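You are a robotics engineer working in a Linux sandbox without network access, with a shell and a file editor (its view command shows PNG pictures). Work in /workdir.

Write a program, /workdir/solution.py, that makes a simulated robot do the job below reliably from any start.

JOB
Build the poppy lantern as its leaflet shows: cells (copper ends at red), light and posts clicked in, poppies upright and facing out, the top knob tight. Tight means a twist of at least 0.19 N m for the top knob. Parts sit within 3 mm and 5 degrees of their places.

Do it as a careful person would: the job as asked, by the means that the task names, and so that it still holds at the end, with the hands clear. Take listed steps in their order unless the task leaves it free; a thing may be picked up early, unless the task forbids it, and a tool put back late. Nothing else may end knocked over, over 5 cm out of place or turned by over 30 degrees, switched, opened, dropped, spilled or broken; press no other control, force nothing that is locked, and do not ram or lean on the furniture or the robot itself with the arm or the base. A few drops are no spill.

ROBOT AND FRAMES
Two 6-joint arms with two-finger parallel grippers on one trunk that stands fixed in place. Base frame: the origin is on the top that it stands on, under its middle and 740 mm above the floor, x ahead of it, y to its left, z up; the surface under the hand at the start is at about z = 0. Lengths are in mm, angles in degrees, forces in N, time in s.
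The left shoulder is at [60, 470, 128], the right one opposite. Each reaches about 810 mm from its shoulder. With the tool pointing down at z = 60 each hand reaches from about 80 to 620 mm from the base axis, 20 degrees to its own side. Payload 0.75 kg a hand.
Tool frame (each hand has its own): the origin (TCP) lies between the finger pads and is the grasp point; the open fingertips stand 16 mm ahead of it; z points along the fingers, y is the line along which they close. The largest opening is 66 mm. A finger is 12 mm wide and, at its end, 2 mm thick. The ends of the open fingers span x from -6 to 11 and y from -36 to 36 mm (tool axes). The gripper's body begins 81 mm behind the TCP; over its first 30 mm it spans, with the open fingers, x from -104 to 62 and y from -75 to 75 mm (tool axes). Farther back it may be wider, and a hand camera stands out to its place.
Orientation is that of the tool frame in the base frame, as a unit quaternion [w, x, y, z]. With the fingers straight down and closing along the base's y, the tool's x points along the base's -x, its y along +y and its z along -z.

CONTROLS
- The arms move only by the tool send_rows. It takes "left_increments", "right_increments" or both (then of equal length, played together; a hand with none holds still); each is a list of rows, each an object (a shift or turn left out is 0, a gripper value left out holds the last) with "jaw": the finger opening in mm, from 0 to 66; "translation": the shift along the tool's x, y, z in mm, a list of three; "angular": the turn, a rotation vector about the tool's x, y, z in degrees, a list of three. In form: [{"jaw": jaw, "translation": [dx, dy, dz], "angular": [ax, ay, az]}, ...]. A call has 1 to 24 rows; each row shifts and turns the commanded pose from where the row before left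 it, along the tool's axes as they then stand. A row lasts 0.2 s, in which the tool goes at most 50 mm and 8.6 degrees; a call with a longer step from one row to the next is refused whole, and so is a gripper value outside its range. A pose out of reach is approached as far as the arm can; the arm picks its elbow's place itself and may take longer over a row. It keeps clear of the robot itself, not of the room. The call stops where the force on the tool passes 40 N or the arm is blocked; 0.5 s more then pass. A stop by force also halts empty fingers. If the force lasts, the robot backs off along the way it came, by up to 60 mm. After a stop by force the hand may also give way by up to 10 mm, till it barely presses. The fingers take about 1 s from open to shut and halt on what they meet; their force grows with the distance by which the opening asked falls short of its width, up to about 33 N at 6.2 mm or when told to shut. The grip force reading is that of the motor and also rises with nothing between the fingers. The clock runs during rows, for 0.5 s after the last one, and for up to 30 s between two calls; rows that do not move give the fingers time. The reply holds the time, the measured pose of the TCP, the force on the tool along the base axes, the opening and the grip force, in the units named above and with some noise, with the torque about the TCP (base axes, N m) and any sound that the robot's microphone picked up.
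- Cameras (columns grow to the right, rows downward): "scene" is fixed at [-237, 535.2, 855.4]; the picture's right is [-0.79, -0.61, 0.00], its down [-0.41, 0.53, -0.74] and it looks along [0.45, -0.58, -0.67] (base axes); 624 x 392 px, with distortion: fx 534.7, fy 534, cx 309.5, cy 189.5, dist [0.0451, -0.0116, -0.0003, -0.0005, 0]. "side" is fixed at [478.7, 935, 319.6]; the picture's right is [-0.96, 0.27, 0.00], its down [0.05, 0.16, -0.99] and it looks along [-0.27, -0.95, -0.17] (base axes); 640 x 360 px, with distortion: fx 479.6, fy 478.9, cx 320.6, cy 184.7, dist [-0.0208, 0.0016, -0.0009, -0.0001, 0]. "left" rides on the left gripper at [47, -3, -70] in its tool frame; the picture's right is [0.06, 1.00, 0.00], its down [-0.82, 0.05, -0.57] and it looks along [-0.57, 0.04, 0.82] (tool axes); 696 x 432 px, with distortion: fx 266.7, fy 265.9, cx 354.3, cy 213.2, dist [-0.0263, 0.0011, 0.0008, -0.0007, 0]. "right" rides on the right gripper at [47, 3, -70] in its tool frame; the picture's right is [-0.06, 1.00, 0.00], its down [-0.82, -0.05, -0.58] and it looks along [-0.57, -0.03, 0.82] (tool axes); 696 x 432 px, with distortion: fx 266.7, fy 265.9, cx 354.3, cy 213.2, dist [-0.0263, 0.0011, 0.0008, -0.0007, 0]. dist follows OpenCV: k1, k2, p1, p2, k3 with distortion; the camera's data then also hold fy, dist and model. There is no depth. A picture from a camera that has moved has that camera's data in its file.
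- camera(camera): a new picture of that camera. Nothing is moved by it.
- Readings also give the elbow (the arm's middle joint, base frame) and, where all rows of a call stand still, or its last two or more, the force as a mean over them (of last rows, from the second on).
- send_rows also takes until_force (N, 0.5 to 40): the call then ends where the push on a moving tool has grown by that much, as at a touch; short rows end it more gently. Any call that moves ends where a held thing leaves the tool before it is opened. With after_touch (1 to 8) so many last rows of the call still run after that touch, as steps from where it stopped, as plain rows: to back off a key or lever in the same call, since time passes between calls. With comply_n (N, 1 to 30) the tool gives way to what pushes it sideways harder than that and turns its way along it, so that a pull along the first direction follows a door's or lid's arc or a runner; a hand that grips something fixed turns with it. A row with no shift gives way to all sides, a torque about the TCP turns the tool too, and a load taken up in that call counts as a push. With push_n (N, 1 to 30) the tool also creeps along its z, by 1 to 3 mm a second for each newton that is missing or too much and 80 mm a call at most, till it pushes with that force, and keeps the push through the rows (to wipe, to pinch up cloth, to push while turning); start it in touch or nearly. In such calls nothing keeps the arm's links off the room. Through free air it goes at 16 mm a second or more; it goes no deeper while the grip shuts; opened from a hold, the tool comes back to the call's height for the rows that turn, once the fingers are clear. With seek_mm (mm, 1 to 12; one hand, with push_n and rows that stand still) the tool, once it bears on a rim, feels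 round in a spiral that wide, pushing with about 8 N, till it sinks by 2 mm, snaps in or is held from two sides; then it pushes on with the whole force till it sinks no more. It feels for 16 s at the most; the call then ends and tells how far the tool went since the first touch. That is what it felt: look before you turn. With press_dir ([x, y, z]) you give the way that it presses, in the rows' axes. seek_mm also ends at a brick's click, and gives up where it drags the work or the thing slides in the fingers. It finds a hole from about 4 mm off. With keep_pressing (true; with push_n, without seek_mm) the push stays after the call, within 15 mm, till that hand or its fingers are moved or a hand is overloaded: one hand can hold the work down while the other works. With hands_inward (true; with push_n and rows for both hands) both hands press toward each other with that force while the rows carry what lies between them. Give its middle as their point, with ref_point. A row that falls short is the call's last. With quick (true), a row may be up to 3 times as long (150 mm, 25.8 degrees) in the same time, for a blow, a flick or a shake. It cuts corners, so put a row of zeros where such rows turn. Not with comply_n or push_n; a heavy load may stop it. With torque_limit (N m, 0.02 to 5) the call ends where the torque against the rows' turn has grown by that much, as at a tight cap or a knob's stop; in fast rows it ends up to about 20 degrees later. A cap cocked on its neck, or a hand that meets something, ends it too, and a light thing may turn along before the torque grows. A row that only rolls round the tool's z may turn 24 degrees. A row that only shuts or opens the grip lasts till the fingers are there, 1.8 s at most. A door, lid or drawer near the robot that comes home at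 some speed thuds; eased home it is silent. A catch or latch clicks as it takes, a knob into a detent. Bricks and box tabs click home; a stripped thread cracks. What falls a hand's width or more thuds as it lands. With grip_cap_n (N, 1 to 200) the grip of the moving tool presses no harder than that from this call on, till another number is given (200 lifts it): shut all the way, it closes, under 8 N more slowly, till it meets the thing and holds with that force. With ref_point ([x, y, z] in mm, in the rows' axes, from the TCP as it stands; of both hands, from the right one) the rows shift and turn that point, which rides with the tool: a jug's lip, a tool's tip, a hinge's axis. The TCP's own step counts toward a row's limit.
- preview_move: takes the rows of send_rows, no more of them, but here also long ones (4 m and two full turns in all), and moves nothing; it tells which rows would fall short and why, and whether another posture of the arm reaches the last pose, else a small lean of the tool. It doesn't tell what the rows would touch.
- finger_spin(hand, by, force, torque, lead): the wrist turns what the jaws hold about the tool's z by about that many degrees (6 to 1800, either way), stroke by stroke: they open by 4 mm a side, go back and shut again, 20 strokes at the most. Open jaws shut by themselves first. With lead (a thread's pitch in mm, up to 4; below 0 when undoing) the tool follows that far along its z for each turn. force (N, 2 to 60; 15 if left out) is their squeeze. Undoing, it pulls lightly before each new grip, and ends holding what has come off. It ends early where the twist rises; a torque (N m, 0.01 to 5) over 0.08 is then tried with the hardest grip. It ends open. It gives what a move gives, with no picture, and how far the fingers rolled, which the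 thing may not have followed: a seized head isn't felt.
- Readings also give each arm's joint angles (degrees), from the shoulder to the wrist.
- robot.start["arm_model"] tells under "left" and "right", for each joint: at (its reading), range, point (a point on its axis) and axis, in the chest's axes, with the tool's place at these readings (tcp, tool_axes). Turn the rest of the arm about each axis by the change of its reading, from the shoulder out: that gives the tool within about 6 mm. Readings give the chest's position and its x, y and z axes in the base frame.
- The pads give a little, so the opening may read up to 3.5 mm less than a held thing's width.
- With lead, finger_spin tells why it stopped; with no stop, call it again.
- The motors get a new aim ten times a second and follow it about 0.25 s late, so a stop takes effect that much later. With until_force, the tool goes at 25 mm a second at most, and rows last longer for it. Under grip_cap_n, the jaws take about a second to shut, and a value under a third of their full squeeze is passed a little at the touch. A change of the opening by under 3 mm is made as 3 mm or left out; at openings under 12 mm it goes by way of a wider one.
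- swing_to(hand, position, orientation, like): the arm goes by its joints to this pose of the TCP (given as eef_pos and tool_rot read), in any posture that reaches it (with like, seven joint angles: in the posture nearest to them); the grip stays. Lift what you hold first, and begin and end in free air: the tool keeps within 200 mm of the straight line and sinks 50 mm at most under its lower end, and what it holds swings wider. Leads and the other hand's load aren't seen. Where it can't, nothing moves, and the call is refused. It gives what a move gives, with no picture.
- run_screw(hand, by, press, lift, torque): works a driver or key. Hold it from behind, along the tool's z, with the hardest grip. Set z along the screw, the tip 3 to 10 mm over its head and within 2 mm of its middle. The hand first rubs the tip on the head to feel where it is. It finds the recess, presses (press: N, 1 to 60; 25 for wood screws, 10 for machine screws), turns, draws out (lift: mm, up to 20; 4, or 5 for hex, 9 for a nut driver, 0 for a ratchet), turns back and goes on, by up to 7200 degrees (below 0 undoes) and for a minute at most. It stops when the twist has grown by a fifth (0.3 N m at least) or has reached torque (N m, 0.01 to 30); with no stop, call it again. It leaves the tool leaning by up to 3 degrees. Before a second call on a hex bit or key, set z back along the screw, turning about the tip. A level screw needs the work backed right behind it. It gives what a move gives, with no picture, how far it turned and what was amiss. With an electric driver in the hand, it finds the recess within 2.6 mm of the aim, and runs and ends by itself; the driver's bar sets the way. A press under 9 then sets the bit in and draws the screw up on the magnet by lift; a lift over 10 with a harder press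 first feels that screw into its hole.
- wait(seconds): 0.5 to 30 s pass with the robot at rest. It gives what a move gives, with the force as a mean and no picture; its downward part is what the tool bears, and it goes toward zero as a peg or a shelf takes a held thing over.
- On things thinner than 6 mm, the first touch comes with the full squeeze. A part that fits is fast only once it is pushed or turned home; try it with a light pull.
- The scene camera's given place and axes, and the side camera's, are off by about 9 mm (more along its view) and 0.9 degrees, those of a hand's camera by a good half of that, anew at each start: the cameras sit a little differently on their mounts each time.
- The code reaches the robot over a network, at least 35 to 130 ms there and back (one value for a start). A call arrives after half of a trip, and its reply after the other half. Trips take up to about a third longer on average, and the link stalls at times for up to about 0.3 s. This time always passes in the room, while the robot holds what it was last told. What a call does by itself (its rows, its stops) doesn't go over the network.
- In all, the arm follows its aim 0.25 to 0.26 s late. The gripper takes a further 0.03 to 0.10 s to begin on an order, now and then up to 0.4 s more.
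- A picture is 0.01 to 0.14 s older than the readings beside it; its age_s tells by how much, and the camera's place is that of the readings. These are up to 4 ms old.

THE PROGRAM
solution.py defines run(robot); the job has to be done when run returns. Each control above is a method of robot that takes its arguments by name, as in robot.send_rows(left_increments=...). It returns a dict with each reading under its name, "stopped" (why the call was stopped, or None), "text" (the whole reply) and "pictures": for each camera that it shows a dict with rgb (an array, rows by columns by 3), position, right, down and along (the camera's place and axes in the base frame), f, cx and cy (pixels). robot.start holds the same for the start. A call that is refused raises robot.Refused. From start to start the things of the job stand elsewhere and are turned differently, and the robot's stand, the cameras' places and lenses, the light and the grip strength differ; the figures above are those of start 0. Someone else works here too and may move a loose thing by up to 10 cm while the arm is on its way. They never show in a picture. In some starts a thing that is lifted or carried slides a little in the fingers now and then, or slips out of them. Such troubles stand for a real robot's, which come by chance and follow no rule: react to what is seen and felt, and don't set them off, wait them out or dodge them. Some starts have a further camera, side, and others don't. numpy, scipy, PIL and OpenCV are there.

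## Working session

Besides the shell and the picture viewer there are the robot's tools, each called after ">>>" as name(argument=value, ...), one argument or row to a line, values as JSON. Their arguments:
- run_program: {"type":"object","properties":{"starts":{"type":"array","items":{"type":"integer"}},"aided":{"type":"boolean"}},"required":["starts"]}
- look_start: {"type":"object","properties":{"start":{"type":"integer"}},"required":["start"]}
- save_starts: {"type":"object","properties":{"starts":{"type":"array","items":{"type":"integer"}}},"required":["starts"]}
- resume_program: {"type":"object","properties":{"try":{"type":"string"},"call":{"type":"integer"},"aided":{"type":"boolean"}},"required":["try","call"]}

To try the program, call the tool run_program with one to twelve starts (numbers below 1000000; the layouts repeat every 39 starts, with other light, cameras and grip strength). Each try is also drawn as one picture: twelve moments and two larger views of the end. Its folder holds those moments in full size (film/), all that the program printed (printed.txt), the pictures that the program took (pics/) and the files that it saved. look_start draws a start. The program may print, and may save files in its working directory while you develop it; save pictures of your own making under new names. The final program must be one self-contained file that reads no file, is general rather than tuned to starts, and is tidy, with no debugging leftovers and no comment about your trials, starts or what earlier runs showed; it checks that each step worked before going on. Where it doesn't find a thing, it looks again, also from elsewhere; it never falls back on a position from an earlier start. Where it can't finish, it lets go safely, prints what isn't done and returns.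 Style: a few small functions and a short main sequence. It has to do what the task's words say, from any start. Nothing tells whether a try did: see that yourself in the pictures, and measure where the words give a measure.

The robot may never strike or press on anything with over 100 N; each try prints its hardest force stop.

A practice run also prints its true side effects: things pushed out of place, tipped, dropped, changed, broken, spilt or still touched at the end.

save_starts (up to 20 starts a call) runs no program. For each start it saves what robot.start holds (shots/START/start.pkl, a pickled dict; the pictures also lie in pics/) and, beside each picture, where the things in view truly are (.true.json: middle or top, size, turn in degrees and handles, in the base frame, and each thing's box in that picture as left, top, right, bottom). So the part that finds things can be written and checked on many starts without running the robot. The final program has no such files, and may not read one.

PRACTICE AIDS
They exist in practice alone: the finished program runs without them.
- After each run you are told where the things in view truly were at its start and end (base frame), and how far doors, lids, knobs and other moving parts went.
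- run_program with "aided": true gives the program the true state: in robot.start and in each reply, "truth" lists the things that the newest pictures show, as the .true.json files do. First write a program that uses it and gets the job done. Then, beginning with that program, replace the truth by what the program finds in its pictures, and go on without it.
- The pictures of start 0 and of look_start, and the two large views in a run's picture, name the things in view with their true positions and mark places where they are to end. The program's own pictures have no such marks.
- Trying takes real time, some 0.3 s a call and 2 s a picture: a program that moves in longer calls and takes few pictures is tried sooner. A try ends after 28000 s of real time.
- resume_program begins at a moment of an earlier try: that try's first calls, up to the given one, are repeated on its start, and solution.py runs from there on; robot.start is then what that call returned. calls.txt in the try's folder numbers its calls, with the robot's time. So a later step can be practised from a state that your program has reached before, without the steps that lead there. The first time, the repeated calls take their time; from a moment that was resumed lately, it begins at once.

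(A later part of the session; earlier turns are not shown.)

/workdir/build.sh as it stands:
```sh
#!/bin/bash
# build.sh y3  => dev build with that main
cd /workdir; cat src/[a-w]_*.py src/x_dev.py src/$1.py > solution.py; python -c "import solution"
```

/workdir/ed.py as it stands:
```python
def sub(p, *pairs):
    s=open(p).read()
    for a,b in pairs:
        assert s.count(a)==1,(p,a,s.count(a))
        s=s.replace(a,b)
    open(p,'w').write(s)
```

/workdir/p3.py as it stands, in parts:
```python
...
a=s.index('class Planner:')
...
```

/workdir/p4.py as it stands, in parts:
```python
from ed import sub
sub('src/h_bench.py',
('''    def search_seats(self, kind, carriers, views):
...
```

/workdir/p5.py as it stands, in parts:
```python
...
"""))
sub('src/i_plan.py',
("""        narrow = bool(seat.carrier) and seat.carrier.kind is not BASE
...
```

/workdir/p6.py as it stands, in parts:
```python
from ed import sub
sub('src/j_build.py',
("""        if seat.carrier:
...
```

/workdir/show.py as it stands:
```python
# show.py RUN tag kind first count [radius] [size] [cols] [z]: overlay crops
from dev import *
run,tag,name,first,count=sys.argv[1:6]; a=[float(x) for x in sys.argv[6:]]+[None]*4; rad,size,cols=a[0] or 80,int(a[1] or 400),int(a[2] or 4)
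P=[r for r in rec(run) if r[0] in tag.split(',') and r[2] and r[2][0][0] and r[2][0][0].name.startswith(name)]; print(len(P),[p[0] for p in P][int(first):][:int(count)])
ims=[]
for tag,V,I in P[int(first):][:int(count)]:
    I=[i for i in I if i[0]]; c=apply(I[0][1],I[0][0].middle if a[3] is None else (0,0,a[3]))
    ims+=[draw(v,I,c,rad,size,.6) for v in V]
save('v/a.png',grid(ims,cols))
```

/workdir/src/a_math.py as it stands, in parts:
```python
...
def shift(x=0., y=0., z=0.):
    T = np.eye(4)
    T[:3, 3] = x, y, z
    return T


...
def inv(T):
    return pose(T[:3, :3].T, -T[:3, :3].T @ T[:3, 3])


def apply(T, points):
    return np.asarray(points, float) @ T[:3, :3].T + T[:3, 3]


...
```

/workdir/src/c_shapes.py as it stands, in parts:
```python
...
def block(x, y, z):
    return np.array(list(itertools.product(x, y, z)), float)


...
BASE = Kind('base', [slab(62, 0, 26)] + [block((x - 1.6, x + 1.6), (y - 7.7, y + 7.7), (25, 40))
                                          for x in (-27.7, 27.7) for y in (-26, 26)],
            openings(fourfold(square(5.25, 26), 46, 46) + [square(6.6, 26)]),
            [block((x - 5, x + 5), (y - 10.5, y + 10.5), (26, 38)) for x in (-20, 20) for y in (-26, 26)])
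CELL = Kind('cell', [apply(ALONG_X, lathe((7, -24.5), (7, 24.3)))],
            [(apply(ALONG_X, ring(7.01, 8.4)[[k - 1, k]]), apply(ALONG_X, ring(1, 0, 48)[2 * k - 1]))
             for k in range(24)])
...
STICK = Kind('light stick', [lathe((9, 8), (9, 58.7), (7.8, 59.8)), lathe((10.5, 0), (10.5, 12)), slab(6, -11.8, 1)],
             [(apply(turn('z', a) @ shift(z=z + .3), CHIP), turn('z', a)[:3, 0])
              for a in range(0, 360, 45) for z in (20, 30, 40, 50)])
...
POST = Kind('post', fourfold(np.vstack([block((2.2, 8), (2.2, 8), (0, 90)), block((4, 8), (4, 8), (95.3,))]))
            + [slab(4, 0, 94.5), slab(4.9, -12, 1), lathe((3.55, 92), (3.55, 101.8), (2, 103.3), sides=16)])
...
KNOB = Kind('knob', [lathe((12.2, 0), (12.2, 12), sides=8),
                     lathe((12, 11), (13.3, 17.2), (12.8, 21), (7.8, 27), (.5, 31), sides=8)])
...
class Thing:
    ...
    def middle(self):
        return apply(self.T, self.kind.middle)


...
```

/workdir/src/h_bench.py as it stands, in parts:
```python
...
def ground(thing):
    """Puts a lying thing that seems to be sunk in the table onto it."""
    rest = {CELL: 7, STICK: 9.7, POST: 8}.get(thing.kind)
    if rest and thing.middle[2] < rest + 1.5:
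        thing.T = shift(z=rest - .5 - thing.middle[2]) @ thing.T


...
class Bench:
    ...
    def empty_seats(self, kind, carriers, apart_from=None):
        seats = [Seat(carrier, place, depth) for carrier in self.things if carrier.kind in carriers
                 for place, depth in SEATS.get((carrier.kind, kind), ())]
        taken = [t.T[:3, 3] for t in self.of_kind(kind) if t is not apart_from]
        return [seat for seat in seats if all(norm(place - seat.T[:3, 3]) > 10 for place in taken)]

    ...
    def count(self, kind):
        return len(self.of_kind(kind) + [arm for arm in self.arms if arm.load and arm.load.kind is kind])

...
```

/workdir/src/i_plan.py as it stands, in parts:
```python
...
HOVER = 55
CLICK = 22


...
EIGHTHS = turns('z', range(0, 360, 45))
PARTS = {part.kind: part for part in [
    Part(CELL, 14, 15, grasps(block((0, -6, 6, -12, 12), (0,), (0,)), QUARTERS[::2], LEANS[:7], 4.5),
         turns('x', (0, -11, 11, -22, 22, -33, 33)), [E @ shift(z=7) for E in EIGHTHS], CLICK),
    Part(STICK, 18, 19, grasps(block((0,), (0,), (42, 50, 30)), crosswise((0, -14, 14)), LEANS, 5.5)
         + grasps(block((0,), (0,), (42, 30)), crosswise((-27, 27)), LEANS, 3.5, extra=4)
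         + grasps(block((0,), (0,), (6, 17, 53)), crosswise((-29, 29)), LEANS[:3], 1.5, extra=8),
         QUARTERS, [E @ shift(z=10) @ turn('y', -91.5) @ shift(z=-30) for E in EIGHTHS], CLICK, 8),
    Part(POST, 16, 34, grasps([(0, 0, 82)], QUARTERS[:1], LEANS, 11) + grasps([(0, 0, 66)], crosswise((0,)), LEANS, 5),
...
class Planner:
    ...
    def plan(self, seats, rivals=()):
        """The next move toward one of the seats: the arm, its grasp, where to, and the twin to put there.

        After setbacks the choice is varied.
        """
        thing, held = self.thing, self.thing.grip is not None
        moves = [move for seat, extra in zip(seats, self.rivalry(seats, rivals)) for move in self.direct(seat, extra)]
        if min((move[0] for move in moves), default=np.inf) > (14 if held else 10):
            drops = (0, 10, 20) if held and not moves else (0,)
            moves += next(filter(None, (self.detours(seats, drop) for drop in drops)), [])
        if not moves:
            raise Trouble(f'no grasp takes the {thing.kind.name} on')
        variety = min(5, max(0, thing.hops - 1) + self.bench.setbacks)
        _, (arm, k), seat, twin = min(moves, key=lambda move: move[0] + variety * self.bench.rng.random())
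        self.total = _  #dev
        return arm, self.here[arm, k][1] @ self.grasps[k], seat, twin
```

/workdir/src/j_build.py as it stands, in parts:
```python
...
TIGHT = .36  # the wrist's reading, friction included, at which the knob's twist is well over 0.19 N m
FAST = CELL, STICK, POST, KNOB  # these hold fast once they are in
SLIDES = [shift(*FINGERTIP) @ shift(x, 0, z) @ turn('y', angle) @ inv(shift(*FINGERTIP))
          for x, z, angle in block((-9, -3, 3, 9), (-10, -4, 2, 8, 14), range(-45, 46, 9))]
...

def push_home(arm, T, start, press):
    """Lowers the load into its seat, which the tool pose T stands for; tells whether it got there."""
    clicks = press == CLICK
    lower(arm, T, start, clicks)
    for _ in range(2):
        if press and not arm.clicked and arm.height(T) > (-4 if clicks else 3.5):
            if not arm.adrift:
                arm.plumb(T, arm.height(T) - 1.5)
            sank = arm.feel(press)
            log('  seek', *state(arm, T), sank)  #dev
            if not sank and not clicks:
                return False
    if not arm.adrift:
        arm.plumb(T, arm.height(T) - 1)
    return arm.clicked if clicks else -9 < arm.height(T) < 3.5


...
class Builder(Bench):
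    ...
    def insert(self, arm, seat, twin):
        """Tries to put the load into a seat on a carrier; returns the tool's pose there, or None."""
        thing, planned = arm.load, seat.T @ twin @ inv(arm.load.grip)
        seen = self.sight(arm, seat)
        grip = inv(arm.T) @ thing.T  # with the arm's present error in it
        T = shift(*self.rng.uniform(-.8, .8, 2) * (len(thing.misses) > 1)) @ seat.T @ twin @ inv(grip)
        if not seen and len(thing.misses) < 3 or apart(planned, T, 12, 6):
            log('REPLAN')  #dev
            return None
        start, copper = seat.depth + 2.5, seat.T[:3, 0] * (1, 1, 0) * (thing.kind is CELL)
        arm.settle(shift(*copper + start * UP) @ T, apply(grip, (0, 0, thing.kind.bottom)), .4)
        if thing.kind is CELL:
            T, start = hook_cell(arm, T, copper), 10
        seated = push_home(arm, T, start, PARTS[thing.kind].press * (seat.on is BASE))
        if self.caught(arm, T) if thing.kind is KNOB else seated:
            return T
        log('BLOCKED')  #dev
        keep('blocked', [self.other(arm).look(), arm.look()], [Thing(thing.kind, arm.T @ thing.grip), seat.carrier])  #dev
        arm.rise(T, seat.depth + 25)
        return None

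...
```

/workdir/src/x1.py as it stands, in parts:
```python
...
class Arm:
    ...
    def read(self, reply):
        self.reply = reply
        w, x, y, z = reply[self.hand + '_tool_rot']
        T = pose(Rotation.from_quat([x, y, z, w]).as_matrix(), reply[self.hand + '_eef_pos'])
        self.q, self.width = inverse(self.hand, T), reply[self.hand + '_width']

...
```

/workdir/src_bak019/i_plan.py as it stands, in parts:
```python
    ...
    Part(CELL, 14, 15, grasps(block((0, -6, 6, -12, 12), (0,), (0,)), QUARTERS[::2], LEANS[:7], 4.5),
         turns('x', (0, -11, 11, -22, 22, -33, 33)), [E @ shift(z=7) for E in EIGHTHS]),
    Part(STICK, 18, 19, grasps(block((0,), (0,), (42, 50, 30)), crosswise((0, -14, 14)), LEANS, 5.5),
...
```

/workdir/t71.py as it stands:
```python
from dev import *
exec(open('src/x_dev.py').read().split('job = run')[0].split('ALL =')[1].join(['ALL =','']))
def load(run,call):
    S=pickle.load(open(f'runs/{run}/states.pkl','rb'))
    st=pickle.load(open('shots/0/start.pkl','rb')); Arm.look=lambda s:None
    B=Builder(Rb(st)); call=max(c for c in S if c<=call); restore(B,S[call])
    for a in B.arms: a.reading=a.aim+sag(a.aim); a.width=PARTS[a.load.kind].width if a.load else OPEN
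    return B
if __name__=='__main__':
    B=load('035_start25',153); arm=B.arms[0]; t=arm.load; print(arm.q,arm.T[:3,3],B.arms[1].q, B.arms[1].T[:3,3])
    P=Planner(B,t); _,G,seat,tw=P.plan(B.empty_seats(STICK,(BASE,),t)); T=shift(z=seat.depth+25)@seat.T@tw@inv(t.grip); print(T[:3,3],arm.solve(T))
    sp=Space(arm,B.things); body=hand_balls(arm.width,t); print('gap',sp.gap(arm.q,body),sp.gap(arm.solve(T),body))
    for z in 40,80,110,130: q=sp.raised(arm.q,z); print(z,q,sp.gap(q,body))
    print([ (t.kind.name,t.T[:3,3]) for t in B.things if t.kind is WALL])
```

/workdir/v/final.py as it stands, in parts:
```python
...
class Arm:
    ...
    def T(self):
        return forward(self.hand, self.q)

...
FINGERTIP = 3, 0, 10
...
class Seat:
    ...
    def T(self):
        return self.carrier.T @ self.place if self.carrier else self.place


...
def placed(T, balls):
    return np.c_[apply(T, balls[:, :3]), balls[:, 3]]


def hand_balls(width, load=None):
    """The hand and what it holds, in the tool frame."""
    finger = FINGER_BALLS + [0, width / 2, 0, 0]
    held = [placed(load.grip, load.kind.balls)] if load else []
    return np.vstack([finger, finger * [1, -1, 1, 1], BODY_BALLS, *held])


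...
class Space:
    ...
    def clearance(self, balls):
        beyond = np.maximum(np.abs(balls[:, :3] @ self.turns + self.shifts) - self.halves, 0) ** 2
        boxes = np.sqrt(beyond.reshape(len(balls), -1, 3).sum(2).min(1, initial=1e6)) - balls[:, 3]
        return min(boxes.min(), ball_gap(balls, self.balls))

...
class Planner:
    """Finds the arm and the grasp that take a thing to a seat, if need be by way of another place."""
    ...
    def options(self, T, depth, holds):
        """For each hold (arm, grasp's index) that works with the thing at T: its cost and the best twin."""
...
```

```bash
cd /workdir && python - <<'P'
from ed import sub
sub('src/c_shapes.py',("""for x in (-20, 20) for y in (-26, 26)])
CELL""","""for x in (-20, 20) for y in (-26, 26)]
            + [block((-20, 20), (y - 10, y + 10), (26, 29.7)) for y in (-26, 26)])
CELL"""))
sub('src/h_bench.py',("""    rest = {CELL: 7, STICK: 9.7, POST: 8}.get(thing.kind)
    if rest and thing.middle[2] < rest + 1.5:
        thing.T = shift(z=rest - .5 - thing.middle[2]) @ thing.T
""","""    lowest = {CELL: 6.5, STICK: 9.2, POST: 7.5}.get(thing.kind, 0)
    thing.T = shift(z=max(0, lowest - thing.middle[2])) @ thing.T
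"""))
sub('src/i_plan.py',("drops = (0, 10, 20) if held and not moves else (0,)","drops = (0, 4, 10, 20) if held else (0,)"),
 ("[E @ shift(z=7) for E in EIGHTHS], CLICK)","[E @ shift(z=7) for E in EIGHTHS])"),("CLICK = 22\n",""),("for E in EIGHTHS], CLICK, 8)","for E in EIGHTHS], 22, 8)"),("for E in EIGHTHS], CLICK),","for E in EIGHTHS], 22),"))
sub('src/j_build.py',("""def push_home(arm, T, start, press):
    \"\"\"Lowers the load into its seat, which the tool pose T stands for; tells whether it got there.\"\"\"
    clicks = press == CLICK
""","""def push_home(arm, T, start, in_lantern):
    \"\"\"Lowers the load into its seat, which the tool pose T stands for; tells whether it got there.\"\"\"
    press, clicks = PARTS[arm.load.kind].press * in_lantern, arm.load.kind in CLICKING and in_lantern
"""),("push_home(arm, T, start, PARTS[thing.kind].press * (seat.on is BASE))","push_home(arm, T, start, seat.on is BASE)"),
("FAST = CELL, STICK, POST, KNOB  # these hold fast once they are in\n","CLICKING = CELL, STICK, POST\nFAST = *CLICKING, KNOB  # these hold fast once they are in\n"))
P
grep -n "CLICK\b" src/[a-j]*.py; for r in 041_start45 036_start31; do awk '/^PICK light/{n++} /^PICK post/{exit} n>=1' runs/$r/printed.txt | grep -v "settle\|anchor\|^ grip\|facing" | cut -c1-130 | head -62; done;  python show.py 041_start45 blocked light 0 4 55 380 4; cp v/a.png v/b.png;  python show.py 036_start31 blocked light 0 2 55 380 4; python mont.py v/c.png 1 1 0 v/b.png v/a.png
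```

```text
PICK light stick right lean 29.23 True call 136
 locate light stick 0.67 178.97 [2.16 -0.05 -0.39 -1.11 2.46 0.22]
 locate light stick 0.67 179.98 [-0.03 0.21 -0.05 0.1 -0.1 1.1 ]
 down [-0.23 0.14 -0.11] [0.93 1.49 -0.52] F [1.7 1.1 5.8] w 28.9 0.0
 shut [0.14 0.06 -0.06] [1.21 2.37 -0.8 ] F [-0.1 -0.5 3.5] w 16.6 30.1
 up [-0.21 0.22 0.18] [-1.91 -1.52 -1.78] F [-0.9 0.6 -9.6] w 16.6 30.4
 fine 0.66 87.93 [-0.65 0.3 -0.63 0.64 -0.58 -7.12]
PLACE lean 60.61 True call 147
 locate base 0.65 402.97 [0.11 -0.45 -0.32 -0.07 -0.19 -0.13]
 fine 0.59 220.51 [-0.26 -0.13 -1.11 -0.23 -0.48 -1.33]
 z 11.5 [-0.04 0.16 -0.01] [-0.31 0.23 11.7 ] F [0.3 -0.1 4.5] w 16.4 30.3
 z 8.5 [0.21 0.16 -0.24] [0.26 1.22 9.62] F [0.5 -0.7 7. ] w 16.4 29.7
 z 5.5 [0.64 0.13 -0.21] [0.29 1.74 9.53] F [-0.9 -0.9 8.4] w 16.4 30.2
 z 2.5 [1.06 0.27 -0.46] [0.85 3.07 9.24] F [-0.2 -3.7 10. ] w 16.4 29.4
 z -0.5 [1.65 0.16 -0.3 ] [0.7 4.07 9.26] F [-1.9 -4.3 13.4] w 16.4 29.8
 CALL 169 send_rows None [-0.3, 2.0, -3.7]
 seek [3.65 -0.72 -5.21] [1.12 5.2 5.63] F [0.8 -1.7 10.9] w 16.4 30.1 False
 CALL 170 send_rows None [-0.2, 2.0, -4.0]
 seek [3.66 -1.11 -10.02] [1.23 7.29 1.46] F [0.1 -3. 11.1] w 16.6 29.8 False
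BLOCKED
PLACE lean 61.15 True call 174
 locate base 0.66 461.41 [0.34 -0.25 -0.18 -0.17 -0.09 -0.04]
 slid? 0.6 207.42 [-2.29 -0.35 8.27 -0.9 6.25 1.23]
 fine 0.6 207.65 [-2.29 -0.33 8.27 -0.87 6.26 1.22]
REPLAN
PLACE lean 54.93 True call 178
 locate base 0.72 459.85 [-0.26 0. 0.18 0.07 0.21 0.11]
 fine 0.61 210.32 [0.26 -0.13 1.28 -0.1 -0.12 -1.61]
 z 11.5 [-0.06 0.02 -0.05] [-0.56 0.58 12.99] F [-0.6 -1.4 3. ] w 16.6 30.9
 z 8.5 [0.03 0.3 -0.12] [-0.58 0.73 9.04] F [0.4 -1.2 4.8] w 16.6 29.8
 z 5.5 [0.03 0.3 -0.12] [-0.58 0.73 9.04] F [-3. -5.4 6.3] w 16.6 30.0
 z 2.5 [0.08 0.2 -0.27] [-0.51 0.73 9.03] F [0.3 -4.1 7.9] w 16.6 30.1
 z -0.5 [0.13 0.31 -0.18] [-0.49 0.83 9.04] F [1.4 0.4 11.6] w 16.6 29.8
 CALL 197 send_rows None [0.0, -0.8, -1.6]
 seek [1.98 0.77 0.37] [-1.19 0.49 7.56] F [-4.9 -12.9 9.9] w 16.6 30.2 False
 CALL 198 send_rows None [0.5, 0.1, -1.3]
 seek [1.5 0.99 0.22] [-0.75 0.3 5.99] F [-9.7 -16.9 13.4] w 16.6 30.1 False
BLOCKED
PLACE lean 54.83 True call 202
 locate base 0.7 511.94 [-0.02 0.17 0.07 -0.08 0.1 0.05]
 fine 0.66 213.04 [0.68 0.06 2.87 0.09 -0.79 1.85]
 z 11.5 [-0.17 0.06 -0.14] [-0.48 -0.36 12.33] F [-0.2 -3.3 3.8] w 16.6 29.9
 z 8.5 [-0.18 0.21 -0.14] [-0.17 -0.35 11.34] F [-1.2 -3.9 6. ] w 16.6 30.0
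 z 5.5 [-0.08 0.22 -0.2 ] [-0.08 -0.35 11.34] F [2.3 0.3 10.7] w 16.6 30.5
 z 2.5 [-0.29 0.31 -0.36] [-0.09 -0.52 9.07] F [2.9 0.2 10.1] w 16.6 30.2
 z -0.5 [-0.23 0.32 -0.52] [-0.34 -0.67 6.4 ] F [2.1 -0.3 10.1] w 16.6 30.3
 z -3.5 [-0.19 0.48 -0.42] [-0.12 -0.47 5.31] F [3.2 1.7 12.9] w 16.6 30.0
 z -6.5 [-0.15 0.85 -0.59] [-0.01 -0.55 4.44] F [-3.6 -10.4 14.6] w 16.6 30.3
 z -9.5 [-0.15 0.74 -0.58] [-0.02 -0.25 4.13] F [2.2 -2.5 17. ] w 16.6 30.3
 CALL 221 send_rows None snap
 z -12.5 [-0.15 0.75 -0.6 ] [0.05 -0.31 0.36] F [0.7 -4.3 16.6] w 16.6 30.5
 open [-0.23 0.35 -0.29] [-0.57 -0.7 -0.94] F [-0.6 -0.5 2.5] w 28.6 0.1
PICK light stick right lean 40.89 True call 130
 locate light stick 0.69 191.93 [-1.66 -0.59 -0.61 0.08 -0.38 0.35]
 locate light stick 0.67 389.7 [0.06 -0.24 0.19 -0.03 0.09 -0.33]
 down [0.08 0.41 -0.4 ] [-1.06 0.35 -0.82] F [0.1 1.3 4.8] w 28.9 0.1
 shut [-0.24 0.3 -0.2 ] [-1.15 -0.03 -1.7 ] F [0.7 0.1 0.9] w 16.5 28.8
 up [0.42 -0.25 -0.5 ] [-0.23 0.92 0.49] F [1.2 1.1 -8.6] w 16.5 28.7
 fine 0.61 170.42 [-0.51 -0.55 -0.42 -0.89 1.05 -0.34]
PLACE lean 61.18 True call 141
 locate base 0.66 547.5 [-0.57 -0.11 -0.16 0.09 -0.03 0.47]
 fine 0.62 334.54 [0.53 -0.06 0.11 0.32 -0.47 -0.68]
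 z 11.5 [-0.55 0.1 -0.1 ] [-0.5 -0.12 10.07] F [-0.2 -3.6 4.5] w 16.5 28.7
 z 8.5 [-0.48 -0.05 -0.19] [-0.12 -0.2 8.88] F [-0.5 0.2 5.6] w 16.5 29.5
 z 5.5 [-0.8 -0.19 0.14] [-0.23 0.41 7.68] F [-0.8 -2.2 8.5] w 16.5 29.1
 z 2.5 [-0.82 -0.34 -0.01] [-0.24 0.33 5. ] F [-1.8 -1.4 7.9] w 16.5 29.0
 z -0.5 [-0.86 -0.61 0.34] [-0.26 0.46 4.2 ] F [-3.6 -3.2 10.6] w 16.5 28.5
 z -3.5 [-0.79 -0.92 0.51] [0.21 1.18 3.21] F [-2. -3.9 13.4] w 16.5 28.9
 z -6.5 [-0.61 -1.1 0.46] [0.7 1.3 2.82] F [-2.9 -7.7 15.4] w 16.5 28.4
 z -9.5 [-0.51 -1.4 0.37] [0.98 1.22 2.74] F [-3.2 -6.1 19. ] w 16.7 29.2
 z -12.5 [-0.25 -1.48 0.38] [1.47 1.53 2.44] F [-5.5 -8.7 22.2] w 16.7 28.8
 z -15.5 [-0.05 -1.87 0.35] [1.94 2.16 1.85] F [-4.7 -12.1 26.6] w 16.7 29.4
 z -18.5 [-0.09 -2.03 0.45] [2.43 2.47 1.56] F [-5.8 -13.7 28.8] w 17.0 29.0
 CALL 166 send_rows None [0.6, 0.9, -0.1]
 seek [-1.27 -0.83 -0.98] [3.54 2.74 1.53] F [0.3 -12.2 10.8] w 16.7 29.3 False
 CALL 167 send_rows None [0.0, 0.6, -0.3]
 seek [-1.64 -0.81 -4.68] [3.81 3.36 1.42] F [0.3 -13.8 12.8] w 16.7 29.5 False
BLOCKED
PLACE lean 60.73 True call 171
 locate base 0.64 588.19 [-0.72 -0.2 -0.07 0.2 -0.22 -0.17]
 fine 0.62 322.71 [-1.59 -0.98 1.49 -1.3 0.97 1.91]
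 z 11.5 [-0.31 -0.07 0.21] [-0.63 0.74 12.14] F [-0.4 -3.5 5.8] w 16.5 28.9
 z 8.5 [-0.04 -0.3 0.23] [-0.25 1.66 12.04] F [-0.8 -4.1 8.9] w 16.5 29.0
 z 5.5 [-0.02 -0.72 0.48] [-0.08 2.48 12.05] F [-0.9 -5. 12.3] w 16.5 28.9
 CALL 184 send_rows None [0.8, 3.1, -0.8]
 seek [0.48 -1.17 1.29] [1.06 6.32 11.24] F [-2.6 -1.1 9.1] w 16.5 29.5 False
 CALL 185 send_rows None [0.3, 2.3, -0.3]
 seek [1.82 -0.73 0.12] [1.58 8.69 10.83] F [0.7 -3.4 8.6] w 16.5 29.2 False
BLOCKED
PLACE lean 62.11 True call 189
 locate base 0.68 582.12 [0.04 0.22 0.05 -0.14 0.18 0.12]
 fine 0.63 325.27 [-0.74 0.27 1.29 0.03 1.23 2.59]
 z 11.5 [-0.21 0.04 0.05] [-0.43 0.3 11.53] F [-0.9 -3.9 4.8] w 16.5 29.4
 z 8.5 [-0.26 -0.02 0.15] [-0.84 0.41 11.23] F [-0.2 -2.5 7.6] w 16.5 29.0
 z 5.5 [-0.46 -0.23 0.28] [-0.85 0.73 8.44] F [-2.9 -5. 9.4] w 16.5 29.3
 z 2.5 [-0.61 -0.3 0.33] [-1.16 0.75 5.84] F [-2.4 -5.3 10. ] w 16.5 29.2
 z -0.5 [-0.87 -0.58 0.56] [-0.98 1.07 4.95] F [-4.4 -6.1 12.9] w 16.5 28.8
 z -3.5 [-0.76 -0.83 0.62] [-0.1 1.39 4.46] F [-2.4 -5.5 15.1] w 16.7 29.0
 z -6.5 [-0.52 -1.12 0.49] [0.78 1.41 3.97] F [-3. -7. 17.2] w 16.7 29.2
 z -9.5 [-0.46 -1.38 0.64] [1.16 1.73 3.67] F [-4.2 -9.8 20.1] w 16.7 29.7
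 z -12.5 [-0.29 -1.62 0.6 ] [1.54 2.25 3.28] F [-5.9 -11.7 23.1] w 16.7 29.0
 z -15.5 [-0.21 -1.77 0.51] [2.03 2.56 2.89] F [-5. -12.6 26.7] w 17.0 29.0
 z -18.5 [-0.09 -2.12 0.56] [2.21 2.68 2.9 ] F [-5.4 -16.7 28.6] w 17.0 29.3
 CALL 210 send_rows None [0.4, 0.8, 0.1]
 seek [-1.42 -1.1 -0.49] [2.6 2.67 2.88] F [-0.7 -14.5 11.5] w 16.7 29.2 False
 CALL 211 send_rows None [0.0, 0.4, 0.1]
 seek [-1.38 -1.08 -3.85] [2.66 3.1 2.95] F [1. -15.4 12. ] w 16.7 29.5 False
BLOCKED
PLACE lean 63.21 True call 215
 locate base 0.69 477.51 [-0.79 -1.2 0.19 0.07 0.02 -0.27]
 fine 0.66 305.2 [-1.25 -0.66 1.33 -1.16 1.19 1.18]
 z 11.5 [0.05 0.04 -0.07] [-0.27 -0.18 12.03] F [0. 0. 3.8] w 16.7 28.9
 z 8.5 [0.12 -0.21 -0.17] [0.71 -0.15 10.34] F [0.2 -0.7 4.9] w 16.7 29.2
 z 5.5 [0.28 -0.2 -0.2 ] [0.71 -0.34 9.04] F [-0.9 -1.3 6.9] w 16.7 29.0
2 ['blocked', 'blocked']
3 ['blocked', 'blocked']
```

View /workdir/v/c.png

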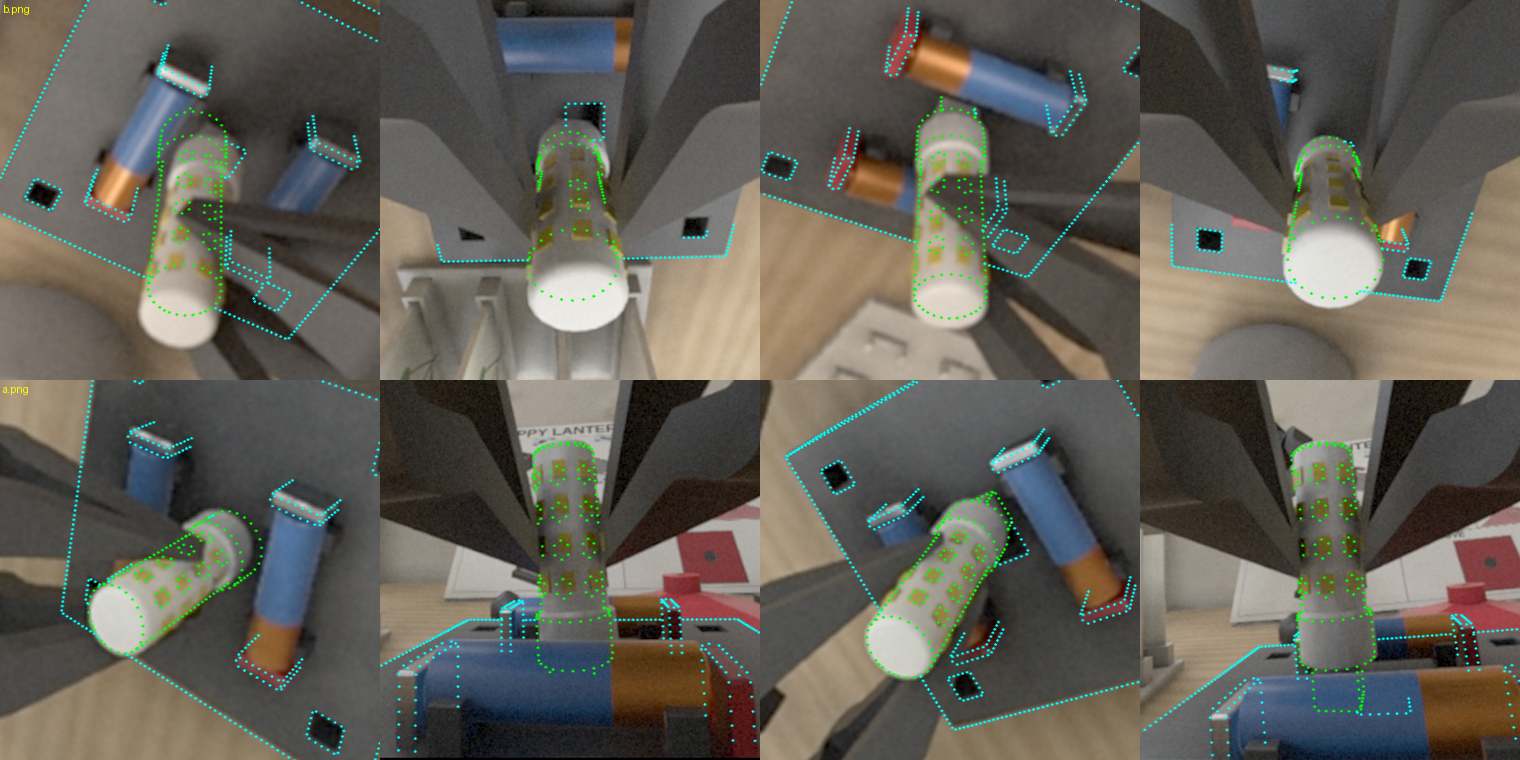

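```bash
cd /workdir && cat > t94.py <<'P'
from t71 import *
import re
out=[]
for run in sorted(glob.glob('runs/03[5-7]_*')+glob.glob('runs/041_*')):
    try: S=pickle.load(open(run+'/states.pkl','rb'))
    except Exception: continue
    L=open(run+'/printed.txt').read()
    for m in re.finditer(r'PLACE lean (\S+) True call (\d+)\n(.*?)(?=\nP[LI][AC])',L,flags=re.S):
        st=S[int(m.group(2))]; ld=[a['load'] for a in st['arms'] if a['load']][0]
        if ld['kind']!='light stick' or 'REPLAN' in m.group(3): continue
        B=load(run[5:],int(m.group(2))); arm,=[a for a in B.arms if a.load]; t=arm.load
        P=Planner(B,t); seat,=B.empty_seats(STICK,(BASE,),t); o=P.options(seat.T,12,P.here)
        if not o: continue
        (c,tw),=o.values(); T=seat.T@tw@inv(t.grip)
        g=P.spaces[arm].clearance(placed(T,hand_balls(17)))
        z=re.findall(r' z \S+ \[.*?\] \[\S+ \S+ (\S+?) ?\]',m.group(3)); zg=apply(inv(t.grip),FINGERTIP)[2]
        out.append((round(g,1),round(float(m.group(1))),round(zg),round(float(z[-1])),'ok' if 'snap' in m.group(3) else 'XX',m.group(3).count(' seek [')))
for o in sorted(out): print(*o,end=' | ')
P
python t94.py
```

```text
0.9 90 42 0 ok 0 | 3.3 90 50 10 XX 2 | 3.7 90 41 0 ok 0 | 5.2 55 35 0 ok 0 | 5.7 55 36 9 XX 2 | 6.2 90 43 -1 ok 0 | 6.6 63 29 0 ok 0 | 7.3 60 30 -1 ok 0 | 7.8 90 42 0 ok 0 | 8.0 60 43 -2 ok 0 | 8.3 60 30 -2 ok 0 | 8.3 62 30 3 XX 2 | 10.1 45 31 10 ok 1 | 10.1 61 32 2 XX 2 | 10.3 61 32 12 XX 2 | 10.4 61 33 11 ok 1 | 10.5 60 32 11 XX 2 | 11.7 90 42 0 ok 0 | 13.1 61 43 9 XX 2 | 13.2 45 33 -2 ok 0 | 13.4 45 32 11 ok 1 | 17.9 60 41 10 ok 1 | 19.3 61 42 10 ok 2 | 19.7 45 42 11 ok 1 | 20.9 45 43 10 XX 2 | 21.2 45 44 -1 ok 0 | 21.5 44 41 1 ok 1 | 23.4 45 43 10 ok 1 | 23.7 44 44 12 ok 1 | 23.7 46 44 -1 ok 0 | 24.3 46 44 10 ok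 1 | 24.5 45 45 0 ok 0 | 24.8 45 44 -1 ok 0 | 24.9 45 46 11 ok 1 | 25.3 44 46 11 ok 1 | 25.9 45 45 -1 ok 0 | 26.9 45 47 0 ok 0 | 27.3 45 47 -1 ok 0 | 
```

```bash
cd /workdir; python final.py; ./build.sh y4; cp -r src src_bak041
```

```text
1790 lines; long: []
never read: ['_', '__init__', 'run']
dev words: []
```

>>> run_program(
  starts=[47,46,59,69,105,44,41,39],
  aided=true,
)

```text
start 47: the program ran to its end; ended at 1652 s after 842 calls; force stops 0; side effects: none; picture: runs/042_start47/film.png
truly, at the start (base frame, mm): lantern base middle [124.0, -138.0, 21.0], turned -61.0 degrees; poppy pane middle [148.0, 29.0, 52.0], turned -80.0 degrees; poppy pane middle [184.0, 35.0, 52.0], turned -80.0 degrees; poppy pane middle [224.0, 42.0, 52.0], turned -80.0 degrees; poppy pane middle [259.0, 48.0, 52.0], turned -80.0 degrees; top frame middle [401.0, -332.0, 24.0], turned 93.0 degrees; lantern roof middle [381.0, -154.0, 19.0], turned 11.0 degrees; lantern cell middle [114.0, -293.0, 7.0], turned 77.0 degrees; lantern cell middle [240.0, -285.0, 17.0], turned -87.0 degrees; light stick middle [-8.0, -322.0, 10.0], turned -164.0 degrees; grooved post middle [287.0, -259.0, 65.0], turned -87.0 degrees; grooved post middle [289.0, -298.0, 65.0], turned -87.0 degrees; grooved post middle [291.0, -337.0, 65.0], turned -87.0 degrees; grooved post middle [294.0, -376.0, 65.0], turned -87.0 degrees; top knob middle [343.0, -23.0, 15.0], turned 160.0 degrees; spacer sleeve middle [360.0, 406.0, 26.0], turned 90.0 degrees
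truly, at the end (base frame, mm): lantern base middle [123.0, -136.0, 21.0], turned -62.0 degrees; poppy pane middle [101.0, -95.0, 74.0], turned -152.0 degrees; poppy pane middle [82.0, -157.0, 74.0], turned -62.0 degrees; poppy pane middle [144.0, -176.0, 74.0], turned 28.0 degrees; poppy pane middle [164.0, -114.0, 74.0], turned 118.0 degrees; top frame middle [123.0, -136.0, 146.0], turned -153.0 degrees; lantern roof middle [122.0, -136.0, 145.0], turned 27.0 degrees; lantern cell middle [100.0, -148.0, 37.0], turned -62.0 degrees; light stick middle [123.0, -136.0, 52.0], turned -62.0 degrees; grooved post middle [60.0, -117.0, 73.0], turned -62.0 degrees; grooved post middle [142.0, -74.0, 73.0], turned -63.0 degrees; grooved post middle [185.0, -156.0, 73.0], turned -153.0 degrees; grooved post middle [103.0, -198.0, 73.0], turned 27.0 degrees; top knob middle [123.0, -136.0, 178.0], turned -167.0 degrees; spacer sleeve middle [360.0, 406.0, 26.0], turned 90.0 degrees; motor driver middle [276.0, 365.0, 22.0], turned -90.0 degrees

start 46: the program ran to its end; ended at 1672 s after 826 calls; force stops 0; side effects: none; picture: runs/042_start46/film.png
truly, at the start (base frame, mm): lantern base middle [289.0, -79.0, 21.0], turned -102.0 degrees; poppy pane middle [206.0, 89.0, 52.0], turned -62.0 degrees; poppy pane middle [238.0, 106.0, 52.0], turned -62.0 degrees; poppy pane middle [274.0, 125.0, 52.0], turned -62.0 degrees; poppy pane middle [306.0, 141.0, 52.0], turned -62.0 degrees; top frame middle [413.0, -294.0, 24.0], turned 99.0 degrees; lantern roof middle [445.0, -115.0, 19.0], turned -90.0 degrees; lantern cell middle [140.0, -89.0, 7.0], turned 0.0 degrees; lantern cell middle [248.0, -211.0, 17.0], turned -93.0 degrees;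 light stick middle [260.0, -376.0, 10.0], turned 103.0 degrees; grooved post middle [297.0, -191.0, 65.0], turned -93.0 degrees; grooved post middle [295.0, -230.0, 65.0], turned -93.0 degrees; grooved post middle [293.0, -269.0, 65.0], turned -93.0 degrees; grooved post middle [291.0, -307.0, 65.0], turned -93.0 degrees; top knob middle [446.0, 0.0, 15.0], turned 113.0 degrees; spacer sleeve middle [410.0, 456.0, 26.0], turned 90.0 degrees
truly, at the end (base frame, mm): lantern base middle [290.0, -78.0, 21.0], turned -102.0 degrees; poppy pane middle [334.0, -87.0, 74.0], turned 78.0 degrees; poppy pane middle [280.0, -122.0, 74.0], turned -12.0 degrees; poppy pane middle [245.0, -67.0, 74.0], turned -102.0 degrees; poppy pane middle [300.0, -33.0, 74.0], turned 168.0 degrees; top frame middle [290.0, -77.0, 146.0], turned 167.0 degrees; lantern roof middle [289.0, -77.0, 145.0], turned -103.0 degrees; lantern cell middle [315.0, -83.0, 37.0], turned -103.0 degrees; lantern cell middle [264.0, -72.0, 37.0], turned -102.0 degrees; light stick middle [290.0, -78.0, 52.0], turned 167.0 degrees; grooved post middle [325.0, -132.0, 73.0], turned -103.0 degrees; grooved post middle [345.0, -42.0, 73.0], turned -103.0 degrees; grooved post middle [235.0, -113.0, 73.0], turned -103.0 degrees; grooved post middle [255.0, -23.0, 73.0], turned -13.0 degrees; top knob middle [290.0, -77.0, 178.0], turned 108.0 degrees; motor driver middle [326.0, 375.0, 22.0], turned -90.0 degrees

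start 59: the program ran to its end; ended at 1424 s after 748 calls; force stops 0; side effects: none; picture: runs/042_start59/film.png
truly, at the start (base frame, mm): lantern base middle [259.0, -164.0, 21.0], turned -94.0 degrees; poppy pane middle [172.0, -14.0, 52.0], turned -65.0 degrees; poppy pane middle [205.0, 1.0, 52.0], turned -65.0 degrees; poppy pane middle [242.0, 18.0, 52.0], turned -65.0 degrees; poppy pane middle [274.0, 34.0, 52.0], turned -65.0 degrees; top frame middle [514.0, -482.0, 24.0], turned -102.0 degrees; lantern roof middle [432.0, -251.0, 19.0], turned -73.0 degrees; lantern cell middle [138.0, -287.0, 7.0], turned 75.0 degrees; lantern cell middle [255.0, -383.0, 17.0], turned -83.0 degrees; light stick middle [106.0, -180.0, 10.0], turned 61.0 degrees; grooved post middle [300.0, -354.0, 65.0], turned -83.0 degrees; grooved post middle [305.0, -392.0, 65.0], turned -83.0 degrees; grooved post middle [309.0, -431.0, 65.0], turned -83.0 degrees; grooved post middle [314.0, -470.0, 65.0], turned -83.0 degrees; top knob middle [486.0, -63.0, 15.0], turned 39.0 degrees; fan guard middle [440.0, 450.0, 5.0], turned -90.0 degrees
truly, at the end (base frame, mm): lantern base middle [259.0, -163.0, 21.0], turned -93.0 degrees; poppy pane middle [214.0, -160.0, 74.0], turned -93.0 degrees; poppy pane middle [263.0, -117.0, 74.0], turned 177.0 degrees; poppy pane middle [257.0, -208.0, 74.0], turned -3.0 degrees; poppy pane middle [306.0, -165.0, 74.0], turned 87.0 degrees; top frame middle [259.0, -163.0, 146.0], turned -4.0 degrees; lantern roof middle [259.0, -162.0, 145.0], turned -5.0 degrees; lantern cell middle [285.0, -164.0, 37.0], turned -94.0 degrees; lantern cell middle [233.0, -161.0, 37.0], turned -93.0 degrees; light stick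 middle [259.0, -163.0, 52.0], turned 177.0 degrees; grooved post middle [303.0, -212.0, 73.0], turned -3.0 degrees; grooved post middle [308.0, -120.0, 73.0], turned -93.0 degrees; grooved post middle [216.0, -114.0, 73.0], turned -3.0 degrees; grooved post middle [211.0, -206.0, 73.0], turned -3.0 degrees; top knob middle [259.0, -163.0, 178.0], turned 24.0 degrees; parts stand middle [257.0, -418.0, 10.0], turned -83.0 degrees

start 69: the program ran to its end; ended at 1617 s after 818 calls; force stops 0; side effects: none; picture: runs/042_start69/film.png
truly, at the start (base frame, mm): lantern base middle [284.0, -83.0, 21.0], turned -88.0 degrees; poppy pane middle [165.0, 50.0, 52.0], turned -62.0 degrees; poppy pane middle [197.0, 67.0, 52.0], turned -62.0 degrees; poppy pane middle [233.0, 86.0, 52.0], turned -62.0 degrees; poppy pane middle [265.0, 103.0, 52.0], turned -62.0 degrees; top frame middle [422.0, -247.0, 24.0], turned 87.0 degrees; lantern roof middle [433.0, -91.0, 19.0], turned -96.0 degrees; lantern cell middle [135.0, -242.0, 7.0], turned 38.0 degrees; lantern cell middle [252.0, -211.0, 13.0], turned 79.0 degrees; light stick middle [216.0, -356.0, 16.0], turned -90.0 degrees; grooved post middle [295.0, -222.0, 65.0], turned -80.0 degrees; grooved post middle [302.0, -260.0, 65.0], turned -80.0 degrees; grooved post middle [309.0, -299.0, 65.0], turned -80.0 degrees; grooved post middle [316.0, -337.0, 65.0], turned -80.0 degrees; top knob middle [380.0, 16.0, 15.0], turned 50.0 degrees; panel rack middle [215.0, 77.0, 10.0], turned -62.0 degrees
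truly, at the end (base frame, mm): lantern base middle [285.0, -82.0, 21.0], turned -88.0 degrees; poppy pane middle [284.0, -35.0, 74.0], turned -178.0 degrees; poppy pane middle [331.0, -80.0, 74.0], turned 92.0 degrees; poppy pane middle [287.0, -127.0, 74.0], turned 2.0 degrees; poppy pane middle [239.0, -83.0, 74.0], turned -88.0 degrees; top frame middle [284.0, -81.0, 146.0], turned 92.0 degrees; lantern roof middle [284.0, -80.0, 145.0], turned -88.0 degrees; lantern cell middle [259.0, -83.0, 37.0], turned -87.0 degrees; lantern cell middle [311.0, -81.0, 37.0], turned -88.0 degrees; light stick middle [285.0, -81.0, 52.0], turned -178.0 degrees; grooved post middle [333.0, -126.0, 73.0], turned 2.0 degrees; grooved post middle [329.0, -34.0, 73.0], turned 2.0 degrees; grooved post middle [241.0, -129.0, 73.0], turned -87.0 degrees; grooved post middle [237.0, -37.0, 73.0], turned -88.0 degrees; top knob middle [284.0, -81.0, 178.0], turned 32.0 degrees; motor driver middle [326.0, 375.0, 22.0], turned -90.0 degrees

start 105: the program ran to its end; ended at 1615 s after 829 calls; force stops 0; side effects: none; picture: runs/042_start105/film.png
truly, at the start (base frame, mm): lantern base middle [298.0, -69.0, 21.0], turned -87.0 degrees; poppy pane middle [205.0, 87.0, 52.0], turned -79.0 degrees; poppy pane middle [240.0, 93.0, 52.0], turned -79.0 degrees; poppy pane middle [280.0, 101.0, 52.0], turned -79.0 degrees; poppy pane middle [315.0, 108.0, 52.0], turned -79.0 degrees; top frame middle [490.0, -398.0, 24.0], turned -8.0 degrees; lantern roof middle [452.0, -141.0, 19.0], turned -91.0 degrees; lantern cell middle [78.0, -147.0, 7.0], turned -8.0 degrees; lantern cell middle [305.0, -188.0, 11.0], turned 110.0 degrees; light stick middle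 [123.0, -228.0, 10.0], turned 112.0 degrees; grooved post middle [340.0, -217.0, 65.0], turned -88.0 degrees; grooved post middle [341.0, -256.0, 65.0], turned -88.0 degrees; grooved post middle [343.0, -295.0, 65.0], turned -88.0 degrees; grooved post middle [344.0, -334.0, 65.0], turned -88.0 degrees; top knob middle [488.0, 89.0, 15.0], turned -167.0 degrees; panel rack middle [260.0, 97.0, 10.0], turned -79.0 degrees
truly, at the end (base frame, mm): lantern base middle [298.0, -68.0, 21.0], turned -87.0 degrees; poppy pane middle [295.0, -22.0, 74.0], turned -177.0 degrees; poppy pane middle [301.0, -113.0, 74.0], turned 3.0 degrees; poppy pane middle [343.0, -65.0, 74.0], turned 93.0 degrees; poppy pane middle [252.0, -71.0, 74.0], turned -87.0 degrees; top frame middle [297.0, -68.0, 146.0], turned 3.0 degrees; lantern roof middle [297.0, -67.0, 145.0], turned -88.0 degrees; lantern cell middle [324.0, -66.0, 38.0], turned -87.0 degrees; light stick middle [298.0, -68.0, 52.0], turned -178.0 degrees; grooved post middle [346.0, -111.0, 73.0], turned 3.0 degrees; grooved post middle [341.0, -19.0, 73.0], turned 3.0 degrees; grooved post middle [254.0, -116.0, 73.0], turned -87.0 degrees; grooved post middle [249.0, -25.0, 73.0], turned 3.0 degrees; top knob middle [297.0, -68.0, 178.0], turned 166.0 degrees; spacer sleeve middle [410.0, 404.0, 26.0], turned 90.0 degrees; spacer sleeve middle [410.0, 456.0, 26.0], turned 90.0 degrees

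start 44: the program ran to its end; ended at 1404 s after 740 calls; force stops 0; side effects: none; picture: runs/042_start44/film.png
truly, at the start (base frame, mm): lantern base middle [157.0, -31.0, 21.0], turned -113.0 degrees; poppy pane middle [166.0, 133.0, 52.0], turned -76.0 degrees; poppy pane middle [201.0, 142.0, 52.0], turned -76.0 degrees; poppy pane middle [241.0, 152.0, 52.0], turned -76.0 degrees; poppy pane middle [276.0, 161.0, 52.0], turned -76.0 degrees; top frame middle [438.0, -201.0, 24.0], turned -97.0 degrees; lantern roof middle [389.0, -21.0, 19.0], turned -105.0 degrees; lantern cell middle [182.0, -215.0, 7.0], turned -117.0 degrees; lantern cell middle [212.0, -151.0, 10.0], turned 151.0 degrees; light stick middle [404.0, -367.0, 10.0], turned -71.0 degrees; grooved post middle [340.0, -161.0, 65.0], turned -93.0 degrees; grooved post middle [338.0, -200.0, 65.0], turned -93.0 degrees; grooved post middle [336.0, -239.0, 65.0], turned -93.0 degrees; grooved post middle [334.0, -278.0, 65.0], turned -93.0 degrees; top knob middle [374.0, 126.0, 15.0], turned 167.0 degrees; panel rack middle [221.0, 147.0, 10.0], turned -76.0 degrees
truly, at the end (base frame, mm): lantern base middle [157.0, -30.0, 21.0], turned -113.0 degrees; poppy pane middle [139.0, -72.0, 74.0], turned -23.0 degrees; poppy pane middle [176.0, 12.0, 74.0], turned 157.0 degrees; poppy pane middle [200.0, -49.0, 74.0], turned 67.0 degrees; poppy pane middle [115.0, -13.0, 74.0], turned -113.0 degrees; top frame middle [157.0, -30.0, 146.0], turned -24.0 degrees; lantern roof middle [157.0, -30.0, 145.0], turned -114.0 degrees; lantern cell middle [181.0, -40.0, 37.0], turned -113.0 degrees; lantern cell middle [133.0, -20.0, 37.0], turned -113.0 degrees; light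 stick middle [157.0, -30.0, 52.0], turned -22.0 degrees; grooved post middle [97.0, -54.0, 73.0], turned -113.0 degrees; grooved post middle [133.0, 30.0, 73.0], turned -113.0 degrees; grooved post middle [181.0, -90.0, 73.0], turned -23.0 degrees; grooved post middle [218.0, -6.0, 73.0], turned -113.0 degrees; top knob middle [157.0, -30.0, 178.0], turned 96.0 degrees; motor driver middle [326.0, 385.0, 22.0], turned -90.0 degrees

start 41: the program ran to its end; ended at 1590 s after 793 calls; force stops 0; side effects: none; picture: runs/042_start41/film.png
truly, at the start (base frame, mm): lantern base middle [299.0, -68.0, 21.0], turned -94.0 degrees; poppy pane middle [195.0, 87.0, 52.0], turned -82.0 degrees; poppy pane middle [231.0, 92.0, 52.0], turned -82.0 degrees; poppy pane middle [271.0, 98.0, 52.0], turned -82.0 degrees; poppy pane middle [307.0, 103.0, 52.0], turned -82.0 degrees; top frame middle [443.0, -260.0, 24.0], turned -94.0 degrees; lantern roof middle [448.0, -99.0, 19.0], turned -89.0 degrees; lantern cell middle [184.0, -43.0, 7.0], turned 64.0 degrees; lantern cell middle [293.0, -247.0, 17.0], turned -87.0 degrees; light stick middle [330.0, -421.0, 10.0], turned 43.0 degrees; grooved post middle [339.0, -221.0, 65.0], turned -87.0 degrees; grooved post middle [342.0, -260.0, 65.0], turned -87.0 degrees; grooved post middle [344.0, -299.0, 65.0], turned -87.0 degrees; grooved post middle [346.0, -338.0, 65.0], turned -87.0 degrees; top knob middle [397.0, 76.0, 15.0], turned -146.0 degrees; panel rack middle [251.0, 95.0, 10.0], turned -82.0 degrees
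truly, at the end (base frame, mm): lantern base middle [298.0, -67.0, 21.0], turned -94.0 degrees; poppy pane middle [344.0, -70.0, 74.0], turned 86.0 degrees; poppy pane middle [301.0, -20.0, 74.0], turned 176.0 degrees; poppy pane middle [295.0, -112.0, 74.0], turned -4.0 degrees; poppy pane middle [253.0, -64.0, 74.0], turned -94.0 degrees; top frame middle [298.0, -67.0, 146.0], turned -95.0 degrees; lantern roof middle [298.0, -66.0, 145.0], turned -96.0 degrees; lantern cell middle [324.0, -69.0, 37.0], turned -94.0 degrees; lantern cell middle [272.0, -65.0, 37.0], turned -94.0 degrees; light stick middle [298.0, -67.0, 52.0], turned 175.0 degrees; grooved post middle [340.0, -116.0, 73.0], turned -5.0 degrees; grooved post middle [347.0, -25.0, 73.0], turned -94.0 degrees; grooved post middle [249.0, -109.0, 73.0], turned -5.0 degrees; grooved post middle [256.0, -18.0, 73.0], turned -5.0 degrees; top knob middle [298.0, -67.0, 178.0], turned -159.0 degrees; motor driver middle [326.0, 415.0, 22.0], turned -90.0 degrees

start 39: the program ran to its end; ended at 1594 s after 882 calls; force stops 0; side effects: none; picture: runs/042_start39/film.png
truly, at the start (base frame, mm): lantern base middle [229.0, -102.0, 21.0], turned -97.0 degrees; poppy pane middle [135.0, 119.0, 52.0], turned -124.0 degrees; poppy pane middle [165.0, 98.0, 52.0], turned -124.0 degrees; poppy pane middle [199.0, 75.0, 52.0], turned -124.0 degrees; poppy pane middle [229.0, 55.0, 52.0], turned -124.0 degrees; top frame middle [373.0, -337.0, 24.0], turned -166.0 degrees; lantern roof middle [395.0, -104.0, 19.0], turned -91.0 degrees; lantern cell middle [90.0, -111.0, 7.0], turned 85.0 degrees; lantern cell middle [129.0, -312.0, 13.0], turned 145.0 degrees; light stick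 middle [408.0, -213.0, 10.0], turned -140.0 degrees; grooved post middle [238.0, -260.0, 65.0], turned -90.0 degrees; grooved post middle [238.0, -299.0, 65.0], turned -90.0 degrees; grooved post middle [237.0, -338.0, 65.0], turned -90.0 degrees; grooved post middle [237.0, -377.0, 65.0], turned -90.0 degrees; top knob middle [374.0, 97.0, 15.0], turned 141.0 degrees; panel rack middle [182.0, 87.0, 10.0], turned -124.0 degrees
truly, at the end (base frame, mm): lantern base middle [229.0, -99.0, 21.0], turned -98.0 degrees; poppy pane middle [184.0, -92.0, 74.0], turned -98.0 degrees; poppy pane middle [274.0, -105.0, 74.0], turned 82.0 degrees; poppy pane middle [223.0, -144.0, 74.0], turned -9.0 degrees; poppy pane middle [236.0, -53.0, 74.0], turned 172.0 degrees; top frame middle [229.0, -98.0, 146.0], turned -99.0 degrees; lantern roof middle [229.0, -98.0, 145.0], turned -99.0 degrees; lantern cell middle [255.0, -102.0, 37.0], turned -99.0 degrees; lantern cell middle [203.0, -95.0, 37.0], turned -98.0 degrees; light stick middle [229.0, -99.0, 52.0], turned -10.0 degrees; grooved post middle [268.0, -151.0, 73.0], turned -98.0 degrees; grooved post middle [281.0, -60.0, 73.0], turned -98.0 degrees; grooved post middle [177.0, -138.0, 73.0], turned -98.0 degrees; grooved post middle [190.0, -47.0, 73.0], turned -8.0 degrees; top knob middle [229.0, -98.0, 178.0], turned 113.0 degrees; motor driver middle [276.0, 415.0, 22.0], turned -90.0 degrees
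```

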